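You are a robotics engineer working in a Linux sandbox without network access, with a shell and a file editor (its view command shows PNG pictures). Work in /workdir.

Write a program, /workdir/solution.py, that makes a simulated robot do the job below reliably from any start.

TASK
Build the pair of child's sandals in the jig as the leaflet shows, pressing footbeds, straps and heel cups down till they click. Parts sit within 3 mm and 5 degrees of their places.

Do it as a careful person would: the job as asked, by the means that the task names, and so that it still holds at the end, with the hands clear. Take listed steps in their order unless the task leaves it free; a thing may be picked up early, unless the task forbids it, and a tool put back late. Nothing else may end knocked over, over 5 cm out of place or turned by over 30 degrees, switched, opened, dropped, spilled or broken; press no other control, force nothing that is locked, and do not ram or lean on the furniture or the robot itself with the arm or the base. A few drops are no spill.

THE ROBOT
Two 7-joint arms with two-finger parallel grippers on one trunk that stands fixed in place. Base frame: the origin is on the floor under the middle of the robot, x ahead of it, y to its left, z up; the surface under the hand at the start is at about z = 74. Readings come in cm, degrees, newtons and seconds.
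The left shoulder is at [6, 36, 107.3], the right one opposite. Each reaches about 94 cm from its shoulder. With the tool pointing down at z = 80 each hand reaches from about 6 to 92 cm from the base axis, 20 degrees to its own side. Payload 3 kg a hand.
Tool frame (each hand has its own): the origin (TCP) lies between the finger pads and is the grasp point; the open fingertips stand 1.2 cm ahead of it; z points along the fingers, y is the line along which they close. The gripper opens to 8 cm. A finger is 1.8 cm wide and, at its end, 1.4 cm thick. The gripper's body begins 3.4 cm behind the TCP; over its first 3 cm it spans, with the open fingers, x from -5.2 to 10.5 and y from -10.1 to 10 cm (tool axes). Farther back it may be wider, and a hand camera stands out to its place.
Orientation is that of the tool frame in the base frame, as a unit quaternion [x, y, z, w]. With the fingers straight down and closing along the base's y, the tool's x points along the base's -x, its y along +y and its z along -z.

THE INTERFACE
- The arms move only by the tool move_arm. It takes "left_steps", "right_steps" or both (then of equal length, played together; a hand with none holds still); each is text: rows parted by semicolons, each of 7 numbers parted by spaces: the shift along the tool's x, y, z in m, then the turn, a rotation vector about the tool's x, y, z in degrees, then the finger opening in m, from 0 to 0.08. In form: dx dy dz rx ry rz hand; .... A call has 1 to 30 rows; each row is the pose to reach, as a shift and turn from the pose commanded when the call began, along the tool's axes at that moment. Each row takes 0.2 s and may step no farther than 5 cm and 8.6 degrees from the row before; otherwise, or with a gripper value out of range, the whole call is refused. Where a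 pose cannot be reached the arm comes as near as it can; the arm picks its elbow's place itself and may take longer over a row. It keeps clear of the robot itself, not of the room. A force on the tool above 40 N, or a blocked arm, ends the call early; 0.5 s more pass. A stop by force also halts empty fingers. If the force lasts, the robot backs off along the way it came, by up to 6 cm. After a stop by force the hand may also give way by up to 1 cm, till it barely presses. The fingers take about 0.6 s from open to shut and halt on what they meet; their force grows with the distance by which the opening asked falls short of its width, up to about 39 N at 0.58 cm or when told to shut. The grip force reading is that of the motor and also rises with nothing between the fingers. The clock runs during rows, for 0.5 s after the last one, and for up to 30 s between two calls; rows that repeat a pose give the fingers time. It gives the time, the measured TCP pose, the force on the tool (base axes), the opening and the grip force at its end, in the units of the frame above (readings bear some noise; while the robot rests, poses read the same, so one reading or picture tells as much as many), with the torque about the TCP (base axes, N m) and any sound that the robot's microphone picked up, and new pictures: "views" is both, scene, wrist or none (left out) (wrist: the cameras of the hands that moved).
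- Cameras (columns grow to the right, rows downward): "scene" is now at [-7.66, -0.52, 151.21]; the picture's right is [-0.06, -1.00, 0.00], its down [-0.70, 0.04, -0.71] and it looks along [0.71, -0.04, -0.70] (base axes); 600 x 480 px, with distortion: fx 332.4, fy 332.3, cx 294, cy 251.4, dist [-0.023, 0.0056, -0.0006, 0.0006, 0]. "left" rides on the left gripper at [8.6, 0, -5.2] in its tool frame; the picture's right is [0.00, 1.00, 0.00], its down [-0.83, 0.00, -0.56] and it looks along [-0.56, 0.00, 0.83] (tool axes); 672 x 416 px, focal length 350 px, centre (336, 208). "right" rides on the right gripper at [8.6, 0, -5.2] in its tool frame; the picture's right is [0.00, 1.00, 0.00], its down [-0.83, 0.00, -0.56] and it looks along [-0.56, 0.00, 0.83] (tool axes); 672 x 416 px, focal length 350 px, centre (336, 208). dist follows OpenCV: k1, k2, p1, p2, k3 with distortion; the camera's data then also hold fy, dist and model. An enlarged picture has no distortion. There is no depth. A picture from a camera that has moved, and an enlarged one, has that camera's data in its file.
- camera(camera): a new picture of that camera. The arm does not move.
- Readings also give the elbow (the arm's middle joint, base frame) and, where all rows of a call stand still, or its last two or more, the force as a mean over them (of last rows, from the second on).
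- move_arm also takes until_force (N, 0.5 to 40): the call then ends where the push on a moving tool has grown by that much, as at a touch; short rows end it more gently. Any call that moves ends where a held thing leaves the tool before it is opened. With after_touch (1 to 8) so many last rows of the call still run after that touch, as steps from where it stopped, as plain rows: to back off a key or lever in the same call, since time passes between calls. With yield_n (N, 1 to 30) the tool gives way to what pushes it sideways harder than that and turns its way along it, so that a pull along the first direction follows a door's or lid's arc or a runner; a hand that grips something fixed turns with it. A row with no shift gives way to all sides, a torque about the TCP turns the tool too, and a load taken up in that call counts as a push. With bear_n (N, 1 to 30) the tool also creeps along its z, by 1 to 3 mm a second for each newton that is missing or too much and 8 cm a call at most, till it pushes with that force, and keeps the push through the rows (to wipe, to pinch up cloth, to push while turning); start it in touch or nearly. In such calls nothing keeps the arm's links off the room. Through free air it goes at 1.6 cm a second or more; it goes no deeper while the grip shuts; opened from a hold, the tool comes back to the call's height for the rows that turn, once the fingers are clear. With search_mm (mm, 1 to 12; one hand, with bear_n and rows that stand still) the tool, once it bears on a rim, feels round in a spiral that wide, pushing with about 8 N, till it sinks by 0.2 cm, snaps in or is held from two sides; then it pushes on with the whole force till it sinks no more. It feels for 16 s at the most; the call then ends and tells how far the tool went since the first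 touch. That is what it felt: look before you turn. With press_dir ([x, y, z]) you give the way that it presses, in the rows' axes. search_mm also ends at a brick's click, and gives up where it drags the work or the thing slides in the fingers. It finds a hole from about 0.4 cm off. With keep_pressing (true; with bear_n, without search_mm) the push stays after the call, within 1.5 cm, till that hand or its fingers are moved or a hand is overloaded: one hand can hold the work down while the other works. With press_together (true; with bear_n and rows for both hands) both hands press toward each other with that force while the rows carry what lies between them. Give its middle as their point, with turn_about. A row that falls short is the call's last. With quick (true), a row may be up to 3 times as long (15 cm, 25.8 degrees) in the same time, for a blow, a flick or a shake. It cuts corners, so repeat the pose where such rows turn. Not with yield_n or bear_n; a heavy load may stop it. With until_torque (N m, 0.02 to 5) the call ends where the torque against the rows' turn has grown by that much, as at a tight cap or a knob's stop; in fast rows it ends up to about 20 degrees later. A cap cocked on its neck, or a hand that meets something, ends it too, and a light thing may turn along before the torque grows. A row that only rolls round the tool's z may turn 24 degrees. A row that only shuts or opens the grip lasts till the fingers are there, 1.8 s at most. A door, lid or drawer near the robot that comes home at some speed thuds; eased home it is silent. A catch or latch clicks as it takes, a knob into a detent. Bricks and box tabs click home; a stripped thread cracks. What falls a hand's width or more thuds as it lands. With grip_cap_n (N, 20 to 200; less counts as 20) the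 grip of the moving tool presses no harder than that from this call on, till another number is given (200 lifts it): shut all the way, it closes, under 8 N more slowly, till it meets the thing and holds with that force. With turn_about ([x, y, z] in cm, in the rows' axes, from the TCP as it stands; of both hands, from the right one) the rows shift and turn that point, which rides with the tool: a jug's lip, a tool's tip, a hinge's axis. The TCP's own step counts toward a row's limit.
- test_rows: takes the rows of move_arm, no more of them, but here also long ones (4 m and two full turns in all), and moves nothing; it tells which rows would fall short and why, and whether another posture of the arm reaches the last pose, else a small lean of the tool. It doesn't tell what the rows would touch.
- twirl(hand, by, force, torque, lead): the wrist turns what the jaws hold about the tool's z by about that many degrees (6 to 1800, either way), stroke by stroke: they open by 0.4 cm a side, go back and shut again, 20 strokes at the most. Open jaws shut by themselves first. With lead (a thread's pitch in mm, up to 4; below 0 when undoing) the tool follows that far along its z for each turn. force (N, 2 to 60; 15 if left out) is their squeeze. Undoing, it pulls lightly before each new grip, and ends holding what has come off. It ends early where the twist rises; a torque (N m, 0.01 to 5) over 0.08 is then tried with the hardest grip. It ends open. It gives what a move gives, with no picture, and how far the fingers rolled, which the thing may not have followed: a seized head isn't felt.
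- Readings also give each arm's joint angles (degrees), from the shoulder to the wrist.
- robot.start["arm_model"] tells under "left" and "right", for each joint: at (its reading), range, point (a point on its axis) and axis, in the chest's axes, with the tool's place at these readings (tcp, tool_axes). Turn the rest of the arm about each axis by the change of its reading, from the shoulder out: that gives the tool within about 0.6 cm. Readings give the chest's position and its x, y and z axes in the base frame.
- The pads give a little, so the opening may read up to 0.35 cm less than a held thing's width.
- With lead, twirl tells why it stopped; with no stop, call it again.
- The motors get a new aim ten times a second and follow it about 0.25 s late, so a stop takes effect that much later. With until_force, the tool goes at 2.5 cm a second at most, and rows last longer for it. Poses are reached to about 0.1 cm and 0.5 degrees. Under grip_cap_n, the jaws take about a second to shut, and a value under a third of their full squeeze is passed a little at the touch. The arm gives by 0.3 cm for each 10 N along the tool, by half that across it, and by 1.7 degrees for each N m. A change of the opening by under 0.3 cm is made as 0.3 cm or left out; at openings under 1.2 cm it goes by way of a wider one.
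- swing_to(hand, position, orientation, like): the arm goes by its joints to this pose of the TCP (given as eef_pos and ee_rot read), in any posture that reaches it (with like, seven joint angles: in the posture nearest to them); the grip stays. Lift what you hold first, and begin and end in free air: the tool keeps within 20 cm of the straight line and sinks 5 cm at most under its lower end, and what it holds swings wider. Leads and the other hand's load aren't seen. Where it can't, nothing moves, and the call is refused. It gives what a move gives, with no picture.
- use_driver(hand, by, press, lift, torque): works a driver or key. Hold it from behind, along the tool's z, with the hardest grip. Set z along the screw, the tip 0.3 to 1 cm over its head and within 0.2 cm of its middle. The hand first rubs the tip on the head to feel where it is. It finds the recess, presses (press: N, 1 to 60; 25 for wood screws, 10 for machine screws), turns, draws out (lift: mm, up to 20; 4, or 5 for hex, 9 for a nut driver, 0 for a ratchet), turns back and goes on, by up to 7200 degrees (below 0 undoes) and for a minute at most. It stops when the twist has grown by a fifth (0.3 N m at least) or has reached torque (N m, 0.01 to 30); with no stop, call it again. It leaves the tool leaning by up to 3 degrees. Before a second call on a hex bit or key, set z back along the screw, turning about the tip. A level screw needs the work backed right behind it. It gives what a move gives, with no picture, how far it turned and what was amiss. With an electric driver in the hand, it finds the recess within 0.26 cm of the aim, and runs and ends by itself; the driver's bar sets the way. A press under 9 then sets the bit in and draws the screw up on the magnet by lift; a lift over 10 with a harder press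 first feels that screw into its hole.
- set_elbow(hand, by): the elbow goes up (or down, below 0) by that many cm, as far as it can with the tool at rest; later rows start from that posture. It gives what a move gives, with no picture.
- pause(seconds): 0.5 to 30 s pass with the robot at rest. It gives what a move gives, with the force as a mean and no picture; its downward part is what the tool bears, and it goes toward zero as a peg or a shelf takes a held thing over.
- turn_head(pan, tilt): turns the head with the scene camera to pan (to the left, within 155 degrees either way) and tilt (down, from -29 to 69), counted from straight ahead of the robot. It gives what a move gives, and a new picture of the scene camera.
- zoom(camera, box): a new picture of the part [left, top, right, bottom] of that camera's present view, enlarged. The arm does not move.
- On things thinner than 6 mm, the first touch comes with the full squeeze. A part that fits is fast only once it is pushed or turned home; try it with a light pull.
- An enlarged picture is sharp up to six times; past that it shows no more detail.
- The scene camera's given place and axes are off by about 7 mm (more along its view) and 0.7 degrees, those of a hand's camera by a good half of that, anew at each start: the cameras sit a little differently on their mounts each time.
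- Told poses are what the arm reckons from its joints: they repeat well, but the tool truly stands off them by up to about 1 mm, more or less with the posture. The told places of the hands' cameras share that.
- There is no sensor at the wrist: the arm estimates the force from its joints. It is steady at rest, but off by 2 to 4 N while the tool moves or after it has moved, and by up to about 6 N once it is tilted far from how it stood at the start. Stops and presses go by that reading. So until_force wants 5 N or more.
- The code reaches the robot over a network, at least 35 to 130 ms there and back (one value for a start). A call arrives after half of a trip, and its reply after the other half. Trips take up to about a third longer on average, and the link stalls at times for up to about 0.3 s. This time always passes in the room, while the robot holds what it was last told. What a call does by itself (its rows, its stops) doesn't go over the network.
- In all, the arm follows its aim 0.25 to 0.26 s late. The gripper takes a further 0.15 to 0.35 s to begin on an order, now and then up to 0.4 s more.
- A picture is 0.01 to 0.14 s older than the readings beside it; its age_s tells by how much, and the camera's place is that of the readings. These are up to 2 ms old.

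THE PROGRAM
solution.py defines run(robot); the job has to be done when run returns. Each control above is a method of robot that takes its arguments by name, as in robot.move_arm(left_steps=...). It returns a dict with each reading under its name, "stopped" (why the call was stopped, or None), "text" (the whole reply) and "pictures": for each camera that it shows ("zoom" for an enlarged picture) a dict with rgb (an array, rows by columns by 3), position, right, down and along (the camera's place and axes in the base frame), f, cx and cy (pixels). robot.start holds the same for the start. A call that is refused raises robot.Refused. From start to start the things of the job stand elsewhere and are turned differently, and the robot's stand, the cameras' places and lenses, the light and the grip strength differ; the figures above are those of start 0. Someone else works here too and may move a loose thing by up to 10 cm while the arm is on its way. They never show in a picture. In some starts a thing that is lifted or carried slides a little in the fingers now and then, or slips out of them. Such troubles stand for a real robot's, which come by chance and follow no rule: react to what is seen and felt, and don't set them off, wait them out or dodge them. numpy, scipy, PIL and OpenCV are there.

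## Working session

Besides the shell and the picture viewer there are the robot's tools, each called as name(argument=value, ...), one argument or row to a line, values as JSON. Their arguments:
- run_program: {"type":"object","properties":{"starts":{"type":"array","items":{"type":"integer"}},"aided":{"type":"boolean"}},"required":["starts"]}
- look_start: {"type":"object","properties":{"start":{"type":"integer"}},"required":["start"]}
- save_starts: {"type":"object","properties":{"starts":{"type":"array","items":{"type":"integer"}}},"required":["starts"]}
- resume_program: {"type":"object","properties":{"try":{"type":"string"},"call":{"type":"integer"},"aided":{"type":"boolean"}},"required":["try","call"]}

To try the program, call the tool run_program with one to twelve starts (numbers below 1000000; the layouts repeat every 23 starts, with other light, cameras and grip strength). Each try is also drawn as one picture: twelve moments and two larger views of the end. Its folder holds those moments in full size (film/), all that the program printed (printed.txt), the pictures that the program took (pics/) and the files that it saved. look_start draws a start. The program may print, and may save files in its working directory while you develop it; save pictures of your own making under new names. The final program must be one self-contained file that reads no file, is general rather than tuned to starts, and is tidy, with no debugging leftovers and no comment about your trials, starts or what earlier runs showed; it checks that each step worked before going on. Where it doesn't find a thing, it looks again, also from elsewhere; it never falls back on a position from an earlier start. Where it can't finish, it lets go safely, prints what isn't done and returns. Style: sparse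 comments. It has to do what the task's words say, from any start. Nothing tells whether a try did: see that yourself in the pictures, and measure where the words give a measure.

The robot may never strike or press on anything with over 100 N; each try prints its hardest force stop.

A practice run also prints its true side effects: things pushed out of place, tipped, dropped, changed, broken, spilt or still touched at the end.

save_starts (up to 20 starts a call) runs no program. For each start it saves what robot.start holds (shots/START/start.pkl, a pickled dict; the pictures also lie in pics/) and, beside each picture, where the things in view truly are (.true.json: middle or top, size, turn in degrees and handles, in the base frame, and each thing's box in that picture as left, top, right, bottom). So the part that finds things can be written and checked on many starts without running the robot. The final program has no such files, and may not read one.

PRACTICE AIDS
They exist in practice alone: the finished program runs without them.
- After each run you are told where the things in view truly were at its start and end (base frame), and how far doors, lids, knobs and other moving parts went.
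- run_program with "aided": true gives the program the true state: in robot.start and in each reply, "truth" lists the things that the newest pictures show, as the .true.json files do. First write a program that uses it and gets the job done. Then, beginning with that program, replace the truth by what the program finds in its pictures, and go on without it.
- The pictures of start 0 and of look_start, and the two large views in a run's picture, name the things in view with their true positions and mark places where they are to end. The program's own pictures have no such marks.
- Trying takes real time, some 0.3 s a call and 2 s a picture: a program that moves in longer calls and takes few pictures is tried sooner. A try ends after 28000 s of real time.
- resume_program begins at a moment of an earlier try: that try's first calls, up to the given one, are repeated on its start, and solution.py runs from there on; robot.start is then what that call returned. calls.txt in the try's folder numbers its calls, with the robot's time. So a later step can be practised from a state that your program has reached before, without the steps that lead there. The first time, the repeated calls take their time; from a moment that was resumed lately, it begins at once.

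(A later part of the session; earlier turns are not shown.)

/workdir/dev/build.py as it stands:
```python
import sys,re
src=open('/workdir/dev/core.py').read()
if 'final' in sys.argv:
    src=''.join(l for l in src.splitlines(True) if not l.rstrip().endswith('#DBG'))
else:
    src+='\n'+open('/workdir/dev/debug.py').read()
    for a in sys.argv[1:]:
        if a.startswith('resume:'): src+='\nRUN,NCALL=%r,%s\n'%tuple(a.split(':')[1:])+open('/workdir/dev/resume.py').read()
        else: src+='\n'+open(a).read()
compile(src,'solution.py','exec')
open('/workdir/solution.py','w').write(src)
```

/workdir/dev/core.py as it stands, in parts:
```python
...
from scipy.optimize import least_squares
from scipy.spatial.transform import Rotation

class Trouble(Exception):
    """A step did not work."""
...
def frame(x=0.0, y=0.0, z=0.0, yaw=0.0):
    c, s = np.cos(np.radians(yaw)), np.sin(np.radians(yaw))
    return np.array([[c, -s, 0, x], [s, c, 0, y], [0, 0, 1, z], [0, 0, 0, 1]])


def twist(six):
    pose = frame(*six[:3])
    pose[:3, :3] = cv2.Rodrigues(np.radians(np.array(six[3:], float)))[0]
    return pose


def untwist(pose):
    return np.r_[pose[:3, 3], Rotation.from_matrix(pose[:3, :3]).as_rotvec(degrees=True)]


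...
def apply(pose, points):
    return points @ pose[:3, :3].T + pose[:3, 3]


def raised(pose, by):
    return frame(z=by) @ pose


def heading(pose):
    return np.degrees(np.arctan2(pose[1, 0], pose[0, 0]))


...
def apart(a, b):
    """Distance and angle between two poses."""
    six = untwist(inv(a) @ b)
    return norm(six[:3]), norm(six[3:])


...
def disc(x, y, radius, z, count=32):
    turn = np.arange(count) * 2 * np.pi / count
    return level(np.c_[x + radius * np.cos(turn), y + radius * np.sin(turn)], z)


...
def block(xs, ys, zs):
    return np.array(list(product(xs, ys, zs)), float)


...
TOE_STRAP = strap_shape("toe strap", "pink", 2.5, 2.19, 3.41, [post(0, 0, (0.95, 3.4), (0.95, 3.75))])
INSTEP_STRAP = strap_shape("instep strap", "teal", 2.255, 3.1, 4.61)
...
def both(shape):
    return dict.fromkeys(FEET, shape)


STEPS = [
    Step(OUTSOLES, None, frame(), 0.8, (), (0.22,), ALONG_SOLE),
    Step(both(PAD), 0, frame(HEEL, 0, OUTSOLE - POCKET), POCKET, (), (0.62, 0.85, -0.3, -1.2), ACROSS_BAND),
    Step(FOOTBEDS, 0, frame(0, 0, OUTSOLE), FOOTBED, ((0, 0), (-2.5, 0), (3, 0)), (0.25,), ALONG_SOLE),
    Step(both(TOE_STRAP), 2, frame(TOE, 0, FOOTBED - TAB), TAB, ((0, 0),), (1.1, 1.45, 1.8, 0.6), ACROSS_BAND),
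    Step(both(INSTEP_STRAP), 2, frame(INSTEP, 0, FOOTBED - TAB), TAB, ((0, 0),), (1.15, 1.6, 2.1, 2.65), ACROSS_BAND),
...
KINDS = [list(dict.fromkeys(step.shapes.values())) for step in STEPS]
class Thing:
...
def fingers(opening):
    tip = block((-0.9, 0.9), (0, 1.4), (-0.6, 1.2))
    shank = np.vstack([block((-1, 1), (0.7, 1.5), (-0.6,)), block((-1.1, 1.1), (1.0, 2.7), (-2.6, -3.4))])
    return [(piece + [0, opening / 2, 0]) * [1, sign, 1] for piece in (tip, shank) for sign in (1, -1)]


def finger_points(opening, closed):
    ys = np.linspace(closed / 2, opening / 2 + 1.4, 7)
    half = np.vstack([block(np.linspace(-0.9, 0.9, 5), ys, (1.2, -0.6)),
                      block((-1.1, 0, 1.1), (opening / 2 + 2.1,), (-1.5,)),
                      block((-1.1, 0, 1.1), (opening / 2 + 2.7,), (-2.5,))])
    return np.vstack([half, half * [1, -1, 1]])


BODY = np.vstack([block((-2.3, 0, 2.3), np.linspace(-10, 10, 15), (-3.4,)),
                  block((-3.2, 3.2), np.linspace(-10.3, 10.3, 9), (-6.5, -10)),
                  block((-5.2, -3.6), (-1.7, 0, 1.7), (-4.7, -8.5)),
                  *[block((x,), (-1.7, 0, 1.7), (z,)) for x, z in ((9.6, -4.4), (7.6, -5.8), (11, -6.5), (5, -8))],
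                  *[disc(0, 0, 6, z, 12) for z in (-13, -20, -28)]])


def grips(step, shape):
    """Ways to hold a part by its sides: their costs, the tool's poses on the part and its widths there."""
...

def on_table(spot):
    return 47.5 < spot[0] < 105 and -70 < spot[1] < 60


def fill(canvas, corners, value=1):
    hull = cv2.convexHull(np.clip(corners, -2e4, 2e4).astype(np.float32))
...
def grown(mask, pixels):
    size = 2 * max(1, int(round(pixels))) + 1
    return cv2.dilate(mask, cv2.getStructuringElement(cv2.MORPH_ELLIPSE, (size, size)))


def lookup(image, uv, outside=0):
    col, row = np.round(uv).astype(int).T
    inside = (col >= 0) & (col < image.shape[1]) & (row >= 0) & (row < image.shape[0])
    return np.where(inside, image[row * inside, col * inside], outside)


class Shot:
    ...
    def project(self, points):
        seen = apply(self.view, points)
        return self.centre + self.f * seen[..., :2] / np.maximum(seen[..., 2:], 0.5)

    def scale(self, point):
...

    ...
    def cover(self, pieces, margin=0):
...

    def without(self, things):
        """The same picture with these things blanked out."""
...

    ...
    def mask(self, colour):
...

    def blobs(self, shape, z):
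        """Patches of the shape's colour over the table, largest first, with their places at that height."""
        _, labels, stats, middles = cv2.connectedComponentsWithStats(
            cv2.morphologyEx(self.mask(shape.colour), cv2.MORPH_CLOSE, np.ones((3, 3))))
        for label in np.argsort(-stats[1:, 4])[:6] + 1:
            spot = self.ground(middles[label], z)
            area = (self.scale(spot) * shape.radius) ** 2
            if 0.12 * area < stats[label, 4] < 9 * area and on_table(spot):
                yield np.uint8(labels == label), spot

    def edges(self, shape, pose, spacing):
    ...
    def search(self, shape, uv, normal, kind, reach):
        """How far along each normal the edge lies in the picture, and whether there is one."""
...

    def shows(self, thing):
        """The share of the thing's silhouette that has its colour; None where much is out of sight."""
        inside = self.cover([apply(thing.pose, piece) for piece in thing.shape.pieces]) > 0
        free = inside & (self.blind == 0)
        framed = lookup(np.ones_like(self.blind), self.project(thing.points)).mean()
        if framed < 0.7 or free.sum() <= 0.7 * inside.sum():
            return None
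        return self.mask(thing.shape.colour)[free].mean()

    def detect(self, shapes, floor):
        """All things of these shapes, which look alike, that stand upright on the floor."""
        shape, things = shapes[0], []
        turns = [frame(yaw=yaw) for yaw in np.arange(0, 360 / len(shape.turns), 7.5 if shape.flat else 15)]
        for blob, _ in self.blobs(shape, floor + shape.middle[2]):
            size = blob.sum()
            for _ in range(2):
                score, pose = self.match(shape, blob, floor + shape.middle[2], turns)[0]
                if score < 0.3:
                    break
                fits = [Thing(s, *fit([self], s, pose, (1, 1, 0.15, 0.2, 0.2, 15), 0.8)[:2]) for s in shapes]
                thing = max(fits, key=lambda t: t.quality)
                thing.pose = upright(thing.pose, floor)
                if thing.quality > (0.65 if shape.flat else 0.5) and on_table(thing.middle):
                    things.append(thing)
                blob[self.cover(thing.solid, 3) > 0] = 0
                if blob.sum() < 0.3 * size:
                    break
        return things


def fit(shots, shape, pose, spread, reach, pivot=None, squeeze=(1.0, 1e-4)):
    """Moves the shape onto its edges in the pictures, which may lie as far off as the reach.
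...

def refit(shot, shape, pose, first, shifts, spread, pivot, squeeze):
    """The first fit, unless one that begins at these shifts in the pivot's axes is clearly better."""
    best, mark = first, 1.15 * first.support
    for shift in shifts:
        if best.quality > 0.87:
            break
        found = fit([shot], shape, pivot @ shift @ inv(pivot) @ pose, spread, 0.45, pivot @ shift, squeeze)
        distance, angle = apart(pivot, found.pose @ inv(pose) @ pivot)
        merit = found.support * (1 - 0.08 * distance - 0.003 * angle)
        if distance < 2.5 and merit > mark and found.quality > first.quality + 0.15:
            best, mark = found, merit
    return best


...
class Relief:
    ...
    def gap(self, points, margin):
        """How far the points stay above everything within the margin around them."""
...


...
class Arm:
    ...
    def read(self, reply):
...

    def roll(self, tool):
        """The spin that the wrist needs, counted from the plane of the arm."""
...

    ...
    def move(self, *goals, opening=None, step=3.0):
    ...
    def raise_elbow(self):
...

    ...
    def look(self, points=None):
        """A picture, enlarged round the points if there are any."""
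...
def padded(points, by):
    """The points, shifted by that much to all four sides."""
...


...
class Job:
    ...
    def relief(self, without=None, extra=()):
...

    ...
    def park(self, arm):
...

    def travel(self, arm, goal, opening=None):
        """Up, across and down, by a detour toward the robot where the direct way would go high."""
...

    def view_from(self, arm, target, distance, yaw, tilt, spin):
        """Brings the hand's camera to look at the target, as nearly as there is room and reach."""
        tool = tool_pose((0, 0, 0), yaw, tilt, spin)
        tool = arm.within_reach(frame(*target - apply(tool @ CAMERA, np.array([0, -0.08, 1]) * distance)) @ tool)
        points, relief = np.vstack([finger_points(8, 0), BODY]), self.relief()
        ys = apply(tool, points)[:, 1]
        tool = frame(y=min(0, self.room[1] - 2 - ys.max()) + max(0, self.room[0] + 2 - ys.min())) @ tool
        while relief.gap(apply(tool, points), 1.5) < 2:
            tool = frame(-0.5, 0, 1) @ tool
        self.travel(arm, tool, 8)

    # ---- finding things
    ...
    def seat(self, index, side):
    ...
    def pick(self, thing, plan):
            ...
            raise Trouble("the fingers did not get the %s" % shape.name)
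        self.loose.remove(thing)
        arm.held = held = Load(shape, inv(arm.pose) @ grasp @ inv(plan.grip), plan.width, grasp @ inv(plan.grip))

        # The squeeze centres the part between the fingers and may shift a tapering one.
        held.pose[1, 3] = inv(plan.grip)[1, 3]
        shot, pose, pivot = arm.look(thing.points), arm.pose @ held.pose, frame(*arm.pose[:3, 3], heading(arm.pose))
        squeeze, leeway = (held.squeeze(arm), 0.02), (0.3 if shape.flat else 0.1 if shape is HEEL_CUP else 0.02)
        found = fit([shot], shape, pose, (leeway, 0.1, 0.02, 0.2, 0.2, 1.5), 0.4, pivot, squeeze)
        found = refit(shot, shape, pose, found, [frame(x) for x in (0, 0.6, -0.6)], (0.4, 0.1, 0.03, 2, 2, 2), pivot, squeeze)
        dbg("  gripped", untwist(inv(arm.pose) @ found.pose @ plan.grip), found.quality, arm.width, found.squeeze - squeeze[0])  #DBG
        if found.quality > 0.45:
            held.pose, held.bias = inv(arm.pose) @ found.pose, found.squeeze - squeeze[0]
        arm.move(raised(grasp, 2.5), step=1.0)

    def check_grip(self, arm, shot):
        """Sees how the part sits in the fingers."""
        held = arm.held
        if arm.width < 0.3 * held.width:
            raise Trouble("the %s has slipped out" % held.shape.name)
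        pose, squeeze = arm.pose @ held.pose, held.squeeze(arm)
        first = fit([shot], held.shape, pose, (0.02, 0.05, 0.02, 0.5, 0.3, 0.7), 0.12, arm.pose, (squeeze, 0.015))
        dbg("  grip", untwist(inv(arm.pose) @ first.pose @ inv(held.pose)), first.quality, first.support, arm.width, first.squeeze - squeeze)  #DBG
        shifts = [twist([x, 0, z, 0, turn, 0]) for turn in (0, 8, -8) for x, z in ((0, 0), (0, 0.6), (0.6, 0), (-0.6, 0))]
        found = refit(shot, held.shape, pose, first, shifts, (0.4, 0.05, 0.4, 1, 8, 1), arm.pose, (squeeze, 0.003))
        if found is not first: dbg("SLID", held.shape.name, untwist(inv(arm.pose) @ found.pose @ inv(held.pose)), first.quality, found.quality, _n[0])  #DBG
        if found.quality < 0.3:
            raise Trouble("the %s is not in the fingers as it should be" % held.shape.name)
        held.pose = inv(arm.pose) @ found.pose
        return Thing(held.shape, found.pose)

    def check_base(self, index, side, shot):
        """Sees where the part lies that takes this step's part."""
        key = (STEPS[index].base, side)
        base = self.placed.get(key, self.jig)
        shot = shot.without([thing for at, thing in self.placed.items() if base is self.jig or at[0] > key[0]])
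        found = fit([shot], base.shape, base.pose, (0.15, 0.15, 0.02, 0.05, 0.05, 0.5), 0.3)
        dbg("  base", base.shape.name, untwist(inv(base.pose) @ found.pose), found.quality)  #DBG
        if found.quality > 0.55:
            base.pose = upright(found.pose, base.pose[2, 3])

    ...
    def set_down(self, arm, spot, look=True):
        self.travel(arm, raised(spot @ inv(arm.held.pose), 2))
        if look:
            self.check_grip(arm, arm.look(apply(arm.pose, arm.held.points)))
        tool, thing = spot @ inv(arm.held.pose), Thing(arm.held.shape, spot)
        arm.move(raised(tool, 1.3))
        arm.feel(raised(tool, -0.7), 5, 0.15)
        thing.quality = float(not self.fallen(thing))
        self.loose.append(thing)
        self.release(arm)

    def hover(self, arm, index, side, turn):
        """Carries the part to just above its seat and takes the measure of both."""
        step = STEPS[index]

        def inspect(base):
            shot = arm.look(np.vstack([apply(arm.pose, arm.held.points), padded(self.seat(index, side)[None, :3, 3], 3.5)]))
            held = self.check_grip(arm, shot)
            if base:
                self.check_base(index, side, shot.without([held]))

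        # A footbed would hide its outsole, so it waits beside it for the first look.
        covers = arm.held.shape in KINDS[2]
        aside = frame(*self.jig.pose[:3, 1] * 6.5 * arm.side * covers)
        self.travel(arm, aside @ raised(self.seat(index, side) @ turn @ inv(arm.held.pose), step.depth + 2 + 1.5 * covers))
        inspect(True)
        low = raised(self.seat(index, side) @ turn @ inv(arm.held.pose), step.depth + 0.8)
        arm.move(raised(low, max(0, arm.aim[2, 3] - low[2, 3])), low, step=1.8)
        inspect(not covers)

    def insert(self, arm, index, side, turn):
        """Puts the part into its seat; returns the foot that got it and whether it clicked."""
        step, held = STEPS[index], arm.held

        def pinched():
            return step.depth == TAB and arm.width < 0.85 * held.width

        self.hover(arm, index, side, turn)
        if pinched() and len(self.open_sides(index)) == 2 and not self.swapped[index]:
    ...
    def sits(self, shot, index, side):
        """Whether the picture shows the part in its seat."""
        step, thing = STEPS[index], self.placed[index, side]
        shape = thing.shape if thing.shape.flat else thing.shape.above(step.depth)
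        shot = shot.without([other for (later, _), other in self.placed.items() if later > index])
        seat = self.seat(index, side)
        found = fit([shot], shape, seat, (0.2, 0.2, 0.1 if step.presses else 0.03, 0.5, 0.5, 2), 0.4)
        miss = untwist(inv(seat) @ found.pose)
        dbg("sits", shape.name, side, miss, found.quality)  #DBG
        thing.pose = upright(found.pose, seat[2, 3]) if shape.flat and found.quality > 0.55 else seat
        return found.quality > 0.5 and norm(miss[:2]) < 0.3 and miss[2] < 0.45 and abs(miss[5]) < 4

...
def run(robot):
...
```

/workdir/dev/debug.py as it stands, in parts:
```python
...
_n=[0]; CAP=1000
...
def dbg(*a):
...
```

View /tmp/m.png

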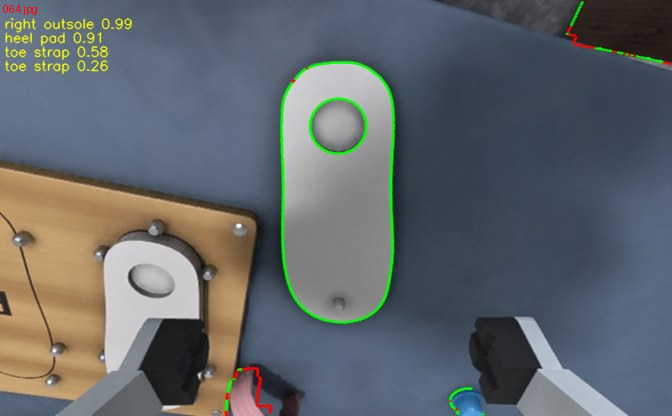

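```bash
cd /workdir && python3 - <<'E'
s=open('dev/core.py').read()
def rep(a,b,n=1):
    global s
    assert s.count(a)>=1,a
    assert n==0 or s.count(a)==n,(a,s.count(a))
    s=s.replace(a,b)
rep("from scipy.spatial.transform import Rotation","from scipy.spatial.distance import cdist\nfrom scipy.spatial.transform import Rotation")
rep('''        framed = lookup(np.ones_like(self.blind), self.project(thing.points)).mean()
        if framed < 0.7 or free.sum() <= 0.7 * inside.sum():
''','''        if self.framed(thing) < 0.7 or free.sum() <= 0.7 * inside.sum():
''')
rep('''    def shows(self, thing):''','''    def framed(self, thing):
        return lookup(np.ones_like(self.blind), self.project(thing.points)).mean()

    def shows(self, thing):''')
rep('''                if thing.quality > (0.65 if shape.flat else 0.5) and on_table(thing.middle):
''','''                if thing.quality > (0.65 if shape.flat else 0.5) and self.framed(thing) > (0.5 if shape.flat else 0.75):
''')
rep('''            if 0.12 * area < stats[label, 4] < 9 * area and on_table(spot):
                yield np.uint8(labels == label), spot
''','''            if 0.12 * area < stats[label, 4] < 9 * area and 45 < spot[0] < 105 and -70 < spot[1] < 60:
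                blob = np.uint8(labels == label)
                ring = (grown(blob, min(15, self.scale(spot))) > blob) & (self.blind == 0)
                if sum(self.mask(colour)[ring].sum() for colour in ("table", "wood", "yellow")) > 0.3 * ring.sum():
                    yield blob, spot
''')
rep('''def on_table(spot):
    return 47.5 < spot[0] < 105 and -70 < spot[1] < 60


''','')
rep("def refit(shot, shape, pose, first, shifts, spread, pivot, squeeze):","def refit(shots, shape, pose, first, shifts, spread, pivot, squeeze):")
rep("found = fit([shot], shape, pivot @ shift @ inv(pivot) @ pose,","found = fit(shots, shape, pivot @ shift @ inv(pivot) @ pose,")
rep("found = refit(shot, shape, pose, found, [frame(x) for x in (0, 0.6, -0.6)], (0.4, 0.1, 0.03, 2, 2, 2), pivot, squeeze)",
    "found = refit([shot], shape, pose, found, [frame(x) for x in (0, 0.6, -0.6)], (0.4, 0.1, 0.03, 0.2, 2, 2), pivot, squeeze)")
rep("(leeway, 0.1, 0.02, 0.2, 0.2, 1.5)","(leeway, 0.1, 0.02, 0.05, 0.2, 1.5)")
rep('''    def view_from(self, arm, target, distance, yaw, tilt, spin):
        """Brings the hand's camera to look at the target, as nearly as there is room and reach."""
''','''    def viewpoint(self, arm, target, distance, yaw, tilt, spin):
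        """A tool pose whose camera looks at the target, as nearly as there is room and reach."""
''')
rep('''        points, relief = np.vstack([finger_points(8, 0), BODY]), self.relief()
        ys = apply(tool, points)[:, 1]
''','''        ys, relief = apply(tool, HAND)[:, 1], self.relief()
''')
rep('''        while relief.gap(apply(tool, points), 1.5) < 2:
            tool = frame(-0.5, 0, 1) @ tool
        self.travel(arm, tool, 8)
''','''        while relief.gap(apply(tool, HAND), 1.5) < 2:
            tool = frame(-0.5, 0, 1) @ tool
        return tool

    def view_from(self, arm, *view):
        self.travel(arm, self.viewpoint(arm, *view), 8)
''')
rep('''                  *[disc(0, 0, 6, z, 12) for z in (-13, -20, -28)]])
''','''                  *[disc(0, 0, 6, z, 12) for z in (-13, -20, -28)]])
HAND = np.vstack([finger_points(8, 0), BODY])
PALM = [block((-2.6, 2.6), (-10.3, 10.3), (-3.4, -10)), block((5, 11), (-1.7, 1.7), (-4.4, -8))]
''')
a=s.index("    def check_grip(self, arm, shot):"); b=s.index("    def check_base(")
s=s[:a]+'''    def check_grip(self, arm, shots, wide=True):
        """Sees how the part sits in the fingers; returns how well that fits the pictures."""
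        held = arm.held
        if arm.width < 0.3 * held.width:
            raise Trouble("the %s has slipped out" % held.shape.name)
        pose, squeeze = arm.pose @ held.pose, held.squeeze(arm)
        spread = (0.02, 0.05, 0.02, 0.1, 0.3, 0.7) if len(shots) == 1 else (0.3, 0.1, 0.3, 0.5, 4, 1)
        found = first = fit(shots, held.shape, pose, spread, 0.12, arm.pose, (squeeze, 0.015))
        dbg("  grip", len(shots), untwist(inv(arm.pose) @ first.pose @ inv(held.pose)), first.quality, first.support, arm.width, first.squeeze - squeeze, _n[0])  #DBG
        if wide:
            found = refit(shots, held.shape, pose, first, SLIDES, (0.4, 0.05, 0.4, 0.5, 8, 1), arm.pose, (squeeze, 0.003))
            if found is not first: dbg("SLID", held.shape.name, untwist(inv(arm.pose) @ found.pose @ inv(held.pose)), first.quality, found.quality, _n[0])  #DBG
            if found.quality < 0.3:
                raise Trouble("the %s is not in the fingers as it should be" % held.shape.name)
        if wide or found.quality > 0.7:
            held.pose = inv(arm.pose) @ found.pose
        return found.quality

    def side_view(self, arm, key):
        """A picture of the held part from the other hand, set right by the part that lies under it."""
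        helper, held = self.arms[arm.side > 0], Thing(arm.held.shape, arm.pose @ arm.held.pose)
        base, hand = self.placed.get(key, self.jig), apply(arm.pose, HAND)
        for distance in range(30, 60, 2):
            tool = self.viewpoint(helper, held.pose[:3, 3], distance, heading(self.jig.pose) + 55 * arm.side, 25, 0)
            if cdist(apply(tool, HAND), hand).min() > 8:
                break
        helper.raise_elbow()
        if apart(helper.pose, tool)[1] > 20:
            helper.move(frame(*helper.pose[:3, 3] - tool[:3, 3]) @ tool, opening=8)
        self.travel(helper, tool, 8)
        shot = helper.look(np.vstack([held.points, padded(self.seat(*key)[None, :3, 3], 5) if key[0] is not None else held.points]))
        parts = [apply(arm.pose, piece) for piece in fingers(arm.width)]
        parts.sort(key=lambda piece: piece[:, 1].mean() * arm.side)
        shot.blind |= shot.cover(parts[:2] + [apply(arm.pose, piece) for piece in PALM], 0.2 * shot.scale(held.middle))
        clear = shot.without([held, *self.above(key)])
        clear.blind |= clear.cover(parts[2:], 5)
        found = fit([clear], base.shape, base.pose, (0.2, 0.2, 0.2, 0.05, 0.05, 0.1), 0.5)
        dbg("  side", distance, untwist(inv(base.pose) @ found.pose), found.quality)  #DBG
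        if found.quality > 0.5:
            shot.view = shot.view @ found.pose @ inv(base.pose)
        return shot.without([thing for thing in self.placed.values() if thing.shape.colour == held.shape.colour])

    def above(self, key):
        """The placed parts that may hide the one with this key."""
        return [thing for (index, _), thing in self.placed.items() if key[0] is None or index > key[0]]

'''+s[b:]
rep('''        shot = shot.without([thing for at, thing in self.placed.items() if base is self.jig or at[0] > key[0]])
''','''        shot = shot.without(self.above(key))
''')
rep('''        shot = shot.without([other for (later, _), other in self.placed.items() if later > index])
''','''        shot = shot.without(self.above((index, side)))
''')
rep("self.check_grip(arm, arm.look(apply(arm.pose, arm.held.points)))","self.check_grip(arm, [arm.look(apply(arm.pose, arm.held.points))])")
a=s.index("    def hover(self"); b=s.index("    def insert(")
s=s[:a]+'''    def hover(self, arm, index, side, turn, doubt=False):
        """Carries the part to just above its seat and takes the measure of both."""
        step, held = STEPS[index], arm.held
        # A footbed would hide its outsole, so it waits beside it for the first look.
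        covers = held.shape in KINDS[2]

        def inspect(base, doubt):
            shot = arm.look(np.vstack([apply(arm.pose, held.points), padded(self.seat(index, side)[None, :3, 3], 3.5)]))
            doubt |= self.check_grip(arm, [shot], False) < 0.7
            if base:
                self.check_base(index, side, shot.without([Thing(held.shape, arm.pose @ held.pose)]))
            if doubt:
                self.check_grip(arm, [shot, self.side_view(arm, (step.base, side))])

        aside = frame(*self.jig.pose[:3, 1] * 6.5 * arm.side * covers)
        self.travel(arm, aside @ raised(self.seat(index, side) @ turn @ inv(held.pose), step.depth + 2 + 1.5 * covers))
        # A strap shows little but its edge to the hand that holds it.
        doubt |= held.shape in (TOE_STRAP, INSTEP_STRAP)
        inspect(True, doubt)
        low = raised(self.seat(index, side) @ turn @ inv(held.pose), step.depth + 0.8)
        arm.move(raised(low, max(0, arm.aim[2, 3] - low[2, 3])), low, step=1.8)
        inspect(not covers, doubt)
        self.park(self.arms[arm.side > 0])

'''+s[b:]
open('dev/core.py','w').write(s)
E
OVER=0 python3 dev/t_detect.py $(seq 0 22) | grep -E "MISS|FALSE|YAW|FOOT"; python3 dev/build.py
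```

```text
10 right 1.1s [ 0.03 -0.03] MISS outsole [521, 165, 619, 280]; toe 0.59
13 left 0.7s [ 0.04 -0.04] FALSE outsole [112. -24.  75.] 0.93; MISS toe [140, 284, 188, 312]
18 right 1.0s [-0.01 -0.02] MISS outsole [564, 221, 668, 315]; MISS outsole [471, 218, 577, 310]
22 left 0.5s [-0.02  0.04] MISS toe [187, 304, 203, 313]
```

run_program(
  starts=[1,2],
)

```text
start 1: the program crashed; ended at 185 s after 115 calls; force stops 0; side effects: sd pad right is still touched; picture: runs/015_start1/film.png
truly, at the start (base frame, cm): white left-foot outsole middle [70.6, 20.2, 74.8], turned -80.0 degrees; blue heel pad middle [81.4, 28.5, 74.8], turned -78.0 degrees; white right-foot outsole middle [69.2, 9.4, 74.8], turned -87.0 degrees; blue heel pad middle [68.7, 31.3, 74.8], turned -66.0 degrees; yellow left-foot footbed middle [70.3, -24.0, 74.6], turned -88.0 degrees; pink toe strap middle [82.5, 18.0, 75.9], turned -87.0 degrees; teal instep strap middle [87.0, -25.0, 76.4], turned -104.0 degrees; purple heel cup middle [70.2, -46.9, 75.7], turned -99.0 degrees; yellow right-foot footbed middle [69.4, -35.2, 74.6], turned -77.0 degrees; pink toe strap middle [80.5, 8.4, 75.9], turned -98.0 degrees; teal instep strap middle [89.0, -34.4, 76.4], turned -93.0 degrees; purple heel cup middle [76.5, -46.0, 75.7], turned -121.0 degrees; door lever middle [37.6, 60.7, 102.1], turned to -0.0 degrees (shut 0.0, open 40.0)
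truly, at the end (base frame, cm): white left-foot outsole middle [74.3, -2.3, 75.6], turned -90.0 degrees; blue heel pad middle [69.0, -2.3, 76.2], turned -99.0 degrees; white right-foot outsole middle [74.4, -12.7, 75.6], turned -90.0 degrees; blue heel pad middle [69.0, -12.7, 78.6], turned -49.0 degrees; yellow left-foot footbed middle [70.3, -24.0, 74.6], turned -88.0 degrees; pink toe strap middle [82.5, 18.0, 75.9], turned -87.0 degrees; teal instep strap middle [87.0, -25.0, 76.4], turned -104.0 degrees; purple heel cup middle [70.2, -46.9, 75.7], turned -99.0 degrees; yellow right-foot footbed middle [69.4, -35.2, 74.6], turned -77.0 degrees; pink toe strap middle [80.5, 8.4, 75.9], turned -98.0 degrees; teal instep strap middle [89.0, -34.4, 76.4], turned -93.0 degrees; purple heel cup middle [76.5, -46.0, 75.7], turned -121.0 degrees; sandal leaflet middle [99.2, 1.5, 87.3], turned -99.0 degrees
truly, parts that move: door lever turns from 0 (shut) to 40 (open) degrees: -0 at the start, -0 to -0 on the way, -0 at the end
cpu 9 calls 115
Traceback (most recent call last):
  File "solution.py", line 1554, in run
    try: _run(rec)
         ~~~~^^^^^
  File "solution.py", line 1507, in run
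    stage()
    ~~~~~^^
  File "solution.py", line 1492, in build
    self.advance(index)
    ~~~~~~~~~~~~^^^^^^^
  File "solution.py", line 1462, in advance
    self.verify(plan.arm, index, *self.insert(plan.arm, index, side, turn))
                                  ~~~~~~~~~~~^^^^^^^^^^^^^^^^^^^^^^^^^^^^^
  File "solution.py", line 1320, in insert
    self.hover(arm, index, side, turn)
    ~~~~~~~~~~^^^^^^^^^^^^^^^^^^^^^^^^
  File "solution.py", line 1307, in hover
    inspect(True, doubt)
    ~~~~~~~^^^^^^^^^^^^^
  File "solution.py", line 1301, in inspect
    self.check_grip(arm, [shot, self.side_view(arm, (step.base, side))])
    ~~~~~~~~~~~~~~~^^^^^^^^^^^^^^^^^^^^^^^^^^^^^^^^^^^^^^^^^^^^^^^^^^^^^
  File "solution.py", line 1226, in check_grip
    found = refit(shots, held.shape, pose, first, SLIDES, (0.4, 0.05, 0.4, 0.5, 8, 1), arm.pose, (squeeze, 0.003))
                                                  ^^^^^^
NameError: name 'SLIDES' is not defined

start 2: the program crashed; ended at 204 s after 113 calls; force stops 0; side effects: sd pad left is still touched; picture: runs/015_start2/film.png
truly, at the start (base frame, cm): white left-foot outsole middle [62.3, 26.4, 74.8], turned -95.0 degrees; blue heel pad middle [75.5, 28.3, 74.8], turned -69.0 degrees; white right-foot outsole middle [64.2, 13.4, 74.8], turned -74.0 degrees; blue heel pad middle [66.7, 34.8, 74.8], turned -98.0 degrees; yellow left-foot footbed middle [69.5, -19.0, 74.6], turned -93.0 degrees; pink toe strap middle [83.9, 25.7, 75.9], turned -81.0 degrees; teal instep strap middle [84.7, -20.2, 76.4], turned -86.0 degrees; purple heel cup middle [60.4, -28.7, 75.7], turned -77.0 degrees; yellow right-foot footbed middle [74.3, -28.9, 74.6], turned -79.0 degrees; pink toe strap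 middle [80.3, 13.3, 75.9], turned -90.0 degrees; teal instep strap middle [86.4, -29.9, 76.4], turned -75.0 degrees; purple heel cup middle [80.5, -38.9, 75.7], turned -45.0 degrees; door lever middle [32.9, 63.5, 102.1], turned to -0.0 degrees (shut 0.0, open 40.0)
truly, at the end (base frame, cm): white left-foot outsole middle [74.9, 3.9, 75.6], turned -85.0 degrees; blue heel pad middle [69.7, 3.4, 78.6], turned -81.0 degrees; white right-foot outsole middle [75.7, -6.5, 75.6], turned -84.0 degrees; blue heel pad middle [66.7, 34.8, 74.8], turned -98.0 degrees; yellow left-foot footbed middle [69.5, -19.0, 74.6], turned -93.0 degrees; pink toe strap middle [83.9, 25.7, 75.9], turned -81.0 degrees; teal instep strap middle [84.7, -20.2, 76.4], turned -86.0 degrees; purple heel cup middle [60.4, -28.7, 75.7], turned -77.0 degrees; yellow right-foot footbed middle [74.3, -28.9, 74.6], turned -79.0 degrees; pink toe strap middle [80.3, 13.3, 75.9], turned -90.0 degrees; teal instep strap middle [86.4, -29.9, 76.4], turned -75.0 degrees; purple heel cup middle [80.5, -38.9, 75.7], turned -45.0 degrees; sandal leaflet middle [99.7, -10.3, 87.3], turned -91.0 degrees
truly, parts that move: door lever turns from 0 (shut) to 40 (open) degrees: -0 at the start, -0 to -0 on the way, -0 at the end
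EXAMINED heel cup [60.2, -28.6, 75.8] 3 heel cup [61.1, -28.4, 74.1, -0.0, 0.1, 13.4] 0.98 56
cpu 16 calls 113
Traceback (most recent call last):
  File "solution.py", line 1554, in run
    try: _run(rec)
         ~~~~^^^^^
  File "solution.py", line 1507, in run
    stage()
    ~~~~~^^
  File "solution.py", line 1492, in build
    self.advance(index)
    ~~~~~~~~~~~~^^^^^^^
  File "solution.py", line 1462, in advance
    self.verify(plan.arm, index, *self.insert(plan.arm, index, side, turn))
                                  ~~~~~~~~~~~^^^^^^^^^^^^^^^^^^^^^^^^^^^^^
  File "solution.py", line 1320, in insert
    self.hover(arm, index, side, turn)
    ~~~~~~~~~~^^^^^^^^^^^^^^^^^^^^^^^^
  File "solution.py", line 1307, in hover
    inspect(True, doubt)
    ~~~~~~~^^^^^^^^^^^^^
  File "solution.py", line 1301, in inspect
    self.check_grip(arm, [shot, self.side_view(arm, (step.base, side))])
    ~~~~~~~~~~~~~~~^^^^^^^^^^^^^^^^^^^^^^^^^^^^^^^^^^^^^^^^^^^^^^^^^^^^^
  File "solution.py", line 1226, in check_grip
    found = refit(shots, held.shape, pose, first, SLIDES, (0.4, 0.05, 0.4, 0.5, 8, 1), arm.pose, (squeeze, 0.003))
                                                  ^^^^^^
NameError: name 'SLIDES' is not defined
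```

```bash
cd /workdir && cat > dev/ed.py <<'E'
P='/workdir/dev/core.py'
class Ed:
    def __init__(s): s.s=open(P).read()
    def __call__(s,a,b,n=1):
        assert s.s.count(a)>=1,a
        assert n==0 or s.s.count(a)==n,(a,s.s.count(a))
        s.s=s.s.replace(a,b)
    def span(s,a,b,new):
        i=s.s.index(a); j=s.s.index(b,i); s.s=s.s[:i]+new+s.s[j:]
    def save(s): open(P,'w').write(s.s)
E
cat >> dev/build.py <<'E'
import ast,builtins,symtable
def walk(t):
    yield t
    for c in t.get_children(): yield from walk(c)
top=symtable.symtable(src,'s','exec'); defined={x.get_name() for x in top.get_symbols() if x.is_assigned() or x.is_imported() or x.is_namespace()}
used={x.get_name() for t in walk(top) for x in t.get_symbols() if x.is_referenced() and x.is_global()}
bad=used-defined-set(dir(builtins))
tree=ast.parse(src); attrs={n.attr for n in ast.walk(tree) if isinstance(n,ast.Attribute) and isinstance(n.ctx,ast.Load)}
have={n.name for n in ast.walk(tree) if isinstance(n,ast.FunctionDef)}|{n.attr for n in ast.walk(tree) if isinstance(n,ast.Attribute) and isinstance(n.ctx,ast.Store)}|{'CELL','CORNER','SIZE'}
bad|={n.attr for n in ast.walk(tree) if isinstance(n,ast.Attribute) and isinstance(n.value,ast.Name) and n.value.id in('self','arm','helper','held','thing','shot','job') and n.attr not in have and not n.attr.startswith('_')}
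if bad: print('UNDEFINED',bad); open('/workdir/solution.py','w').write('def run(robot):\n    raise SystemExit("undefined names")\n'); sys.exit(1)
if 'final' in sys.argv: print('unused',defined-used-{'run'},{n.name for c in ast.walk(tree) if isinstance(c,ast.ClassDef) for n in c.body if isinstance(n,ast.FunctionDef)}-attrs-{'__init__'})
E
python3 - <<'E'
import sys; sys.path.insert(0,'/workdir/dev')
from ed import Ed
e=Ed()
e("TUMBLES = [","SLIDES = [twist([x, 0, z, 0, turn, 0]) for turn in (0, 8, -8) for x, z in ((0, 0), (0, 0.6), (0.6, 0), (-0.6, 0))]\nTUMBLES = [")
e("self.floor + 26), yaw, 12))","self.floor + 26), yaw, 3))")
e("(1, 61, 25, 0), (-1, 61, -30, 0), (-1, 58, -4, 0)","(1, 60, 25, 0), (-1, 60, -32, 0), (-1, 58, -4, 0)")
e.save()
E
python3 dev/build.py; tail -5 runs/015_start1/log.txt; python3 dev/show.py 2 672 015_start1 111 115 015_start2 109 113
```

```text
  gripped [-0.01, 0.01, 0.01, 0.21, -0.05, -0.13] 0.81 1.76 0.04
  grip 1 [-0.01, -0.01, -0.0, 0.0, 0.06, 0.0] 0.61 2.59 1.76 -0.01 111
  base right outsole [0.12, 0.02, -0.02, 0.02, -0.06, 0.05] 0.91
  side 34 [0.01, -0.09, 0.07, -0.06, -0.04, -0.02] 0.98
  grip 2 [-0.05, -0.02, 0.03, -0.48, 0.55, 0.12] 0.78 4.39 1.76 -0.01 115
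```

View /tmp/m.png

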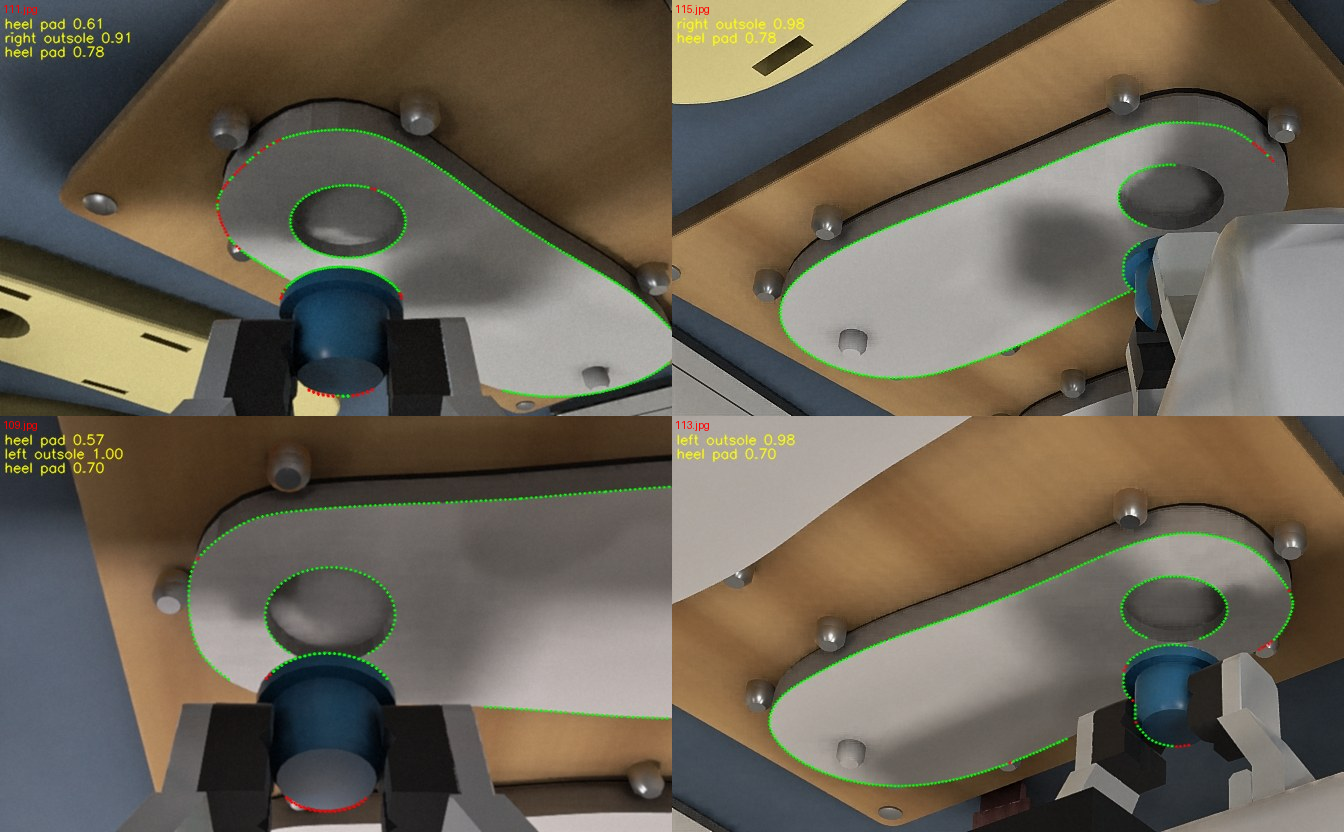

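```bash
cd /workdir && python3 - <<'E'
import sys; sys.path.insert(0,'/workdir/dev')
from ed import Ed
e=Ed()
e("    def search(self, shape, uv, normal, kind, reach):","    def search(self, shape, uv, normal, kind, reach, scale):")
e("self.search(shape, uv, normal, kind, window)","self.search(shape, uv, normal, kind, window, scale)")
e("        gate = np.clip(np.roll(like, span, 1) - np.roll(like, -span, 1), 0, 1)\n","        # Gloss hides the colour, so very near its expected place any edge counts.\n        gate = np.clip(np.roll(like, span, 1) - np.roll(like, -span, 1), 0.27 * (reach < 0.1 * scale), 1)\n")
e.save()
E
python3 dev/build.py
```

```text
(no output)
```

run_program(
  starts=[1,2],
)

```text
start 1: the program ran to its end; ended at 592 s after 354 calls; force stops 0; side effects: none; picture: runs/016_start1/film.png
truly, at the start (base frame, cm): white left-foot outsole middle [70.6, 20.2, 74.8], turned -80.0 degrees; blue heel pad middle [81.4, 28.5, 74.8], turned -78.0 degrees; white right-foot outsole middle [69.2, 9.4, 74.8], turned -87.0 degrees; blue heel pad middle [68.7, 31.3, 74.8], turned -66.0 degrees; yellow left-foot footbed middle [70.3, -24.0, 74.6], turned -88.0 degrees; pink toe strap middle [82.5, 18.0, 75.9], turned -87.0 degrees; teal instep strap middle [87.0, -25.0, 76.4], turned -104.0 degrees; purple heel cup middle [70.2, -46.9, 75.7], turned -99.0 degrees; yellow right-foot footbed middle [69.4, -35.2, 74.6], turned -77.0 degrees; pink toe strap middle [80.5, 8.4, 75.9], turned -98.0 degrees; teal instep strap middle [89.0, -34.4, 76.4], turned -93.0 degrees; purple heel cup middle [76.5, -46.0, 75.7], turned -121.0 degrees; door lever middle [37.6, 60.7, 102.1], turned to -0.0 degrees (shut 0.0, open 40.0)
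truly, at the end (base frame, cm): white left-foot outsole middle [74.4, -2.3, 75.6], turned -90.0 degrees; blue heel pad middle [69.2, -2.3, 76.2], turned -93.0 degrees; white right-foot outsole middle [74.4, -12.8, 75.6], turned -90.0 degrees; yellow left-foot footbed middle [74.4, -2.3, 76.4], turned -90.0 degrees; pink toe strap middle [78.0, -2.3, 78.1], turned -90.0 degrees; teal instep strap middle [73.8, -2.3, 78.6], turned -90.0 degrees; purple heel cup middle [68.3, -2.3, 77.9], turned -90.0 degrees; yellow right-foot footbed middle [74.4, -12.8, 76.4], turned -90.0 degrees; pink toe strap middle [78.0, -12.7, 78.1], turned 90.0 degrees; teal instep strap middle [73.8, -12.7, 78.6], turned -90.0 degrees; purple heel cup middle [68.3, -12.8, 77.9], turned -90.0 degrees; door lever middle [37.6, 60.7, 102.1], turned to -0.0 degrees (shut 0.0, open 40.0)
truly, parts that move: door lever turns from 0 (shut) to 40 (open) degrees: -0 at the start, -0 to -0 on the way, -0 at the end
TROUBLE the heel pad does not lie as it seemed to 85
EXAMINED heel pad [80.0, 23.4, 74.5] 3 heel pad [79.9, 23.2, 74.0, 0.1, -0.6, 1.9] 0.87 93
SWAP heel cup
  SEARCHED [-0.0, -0.1, 0.2, 0.1, -0.1, 0.0] [0.2, 0.8, 2.0]
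cpu 23 calls 354

start 2: the program ran to its end; ended at 593 s after 344 calls; force stops 0; side effects: none; picture: runs/016_start2/film.png
truly, at the start (base frame, cm): white left-foot outsole middle [62.3, 26.4, 74.8], turned -95.0 degrees; blue heel pad middle [75.5, 28.3, 74.8], turned -69.0 degrees; white right-foot outsole middle [64.2, 13.4, 74.8], turned -74.0 degrees; blue heel pad middle [66.7, 34.8, 74.8], turned -98.0 degrees; yellow left-foot footbed middle [69.5, -19.0, 74.6], turned -93.0 degrees; pink toe strap middle [83.9, 25.7, 75.9], turned -81.0 degrees; teal instep strap middle [84.7, -20.2, 76.4], turned -86.0 degrees; purple heel cup middle [60.4, -28.7, 75.7], turned -77.0 degrees; yellow right-foot footbed middle [74.3, -28.9, 74.6], turned -79.0 degrees; pink toe strap middle [80.3, 13.3, 75.9], turned -90.0 degrees; teal instep strap middle [86.4, -29.9, 76.4], turned -75.0 degrees; purple heel cup middle [80.5, -38.9, 75.7], turned -45.0 degrees; door lever middle [32.9, 63.5, 102.1], turned to -0.0 degrees (shut 0.0, open 40.0)
truly, at the end (base frame, cm): white left-foot outsole middle [75.0, 4.1, 75.6], turned -86.0 degrees; white right-foot outsole middle [76.0, -6.5, 75.6], turned -85.0 degrees; blue heel pad middle [70.8, -6.9, 76.2], turned -109.0 degrees; yellow left-foot footbed middle [75.0, 4.1, 76.4], turned -86.0 degrees; pink toe strap middle [78.6, 4.3, 78.1], turned -86.0 degrees; teal instep strap middle [74.4, 4.0, 78.6], turned -86.0 degrees; purple heel cup middle [68.9, 3.6, 77.9], turned -86.0 degrees; yellow right-foot footbed middle [76.0, -6.5, 76.4], turned -85.0 degrees; pink toe strap middle [79.5, -6.1, 78.1], turned -85.0 degrees; teal instep strap middle [75.4, -6.5, 78.6], turned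 -85.0 degrees; purple heel cup middle [69.9, -7.0, 77.9], turned -85.0 degrees; door lever middle [32.9, 63.5, 102.1], turned to -0.0 degrees (shut 0.0, open 40.0)
truly, parts that move: door lever turns from 0 (shut) to 40 (open) degrees: -0 at the start, -0 to -0 on the way, -0 at the end
EXAMINED instep strap [86.5, -29.8, 76.6] 3 instep strap [86.4, -29.8, 74.1, -0.2, -0.0, 15.0] 1.0 56
TROUBLE the right footbed does not lie as it seemed to 161
EXAMINED right footbed [68.4, -21.8, 74.5] 3 right footbed [68.8, -21.9, 74.1, -0.1, -0.1, 14.8] 0.99 170
cpu 26 calls 344
```

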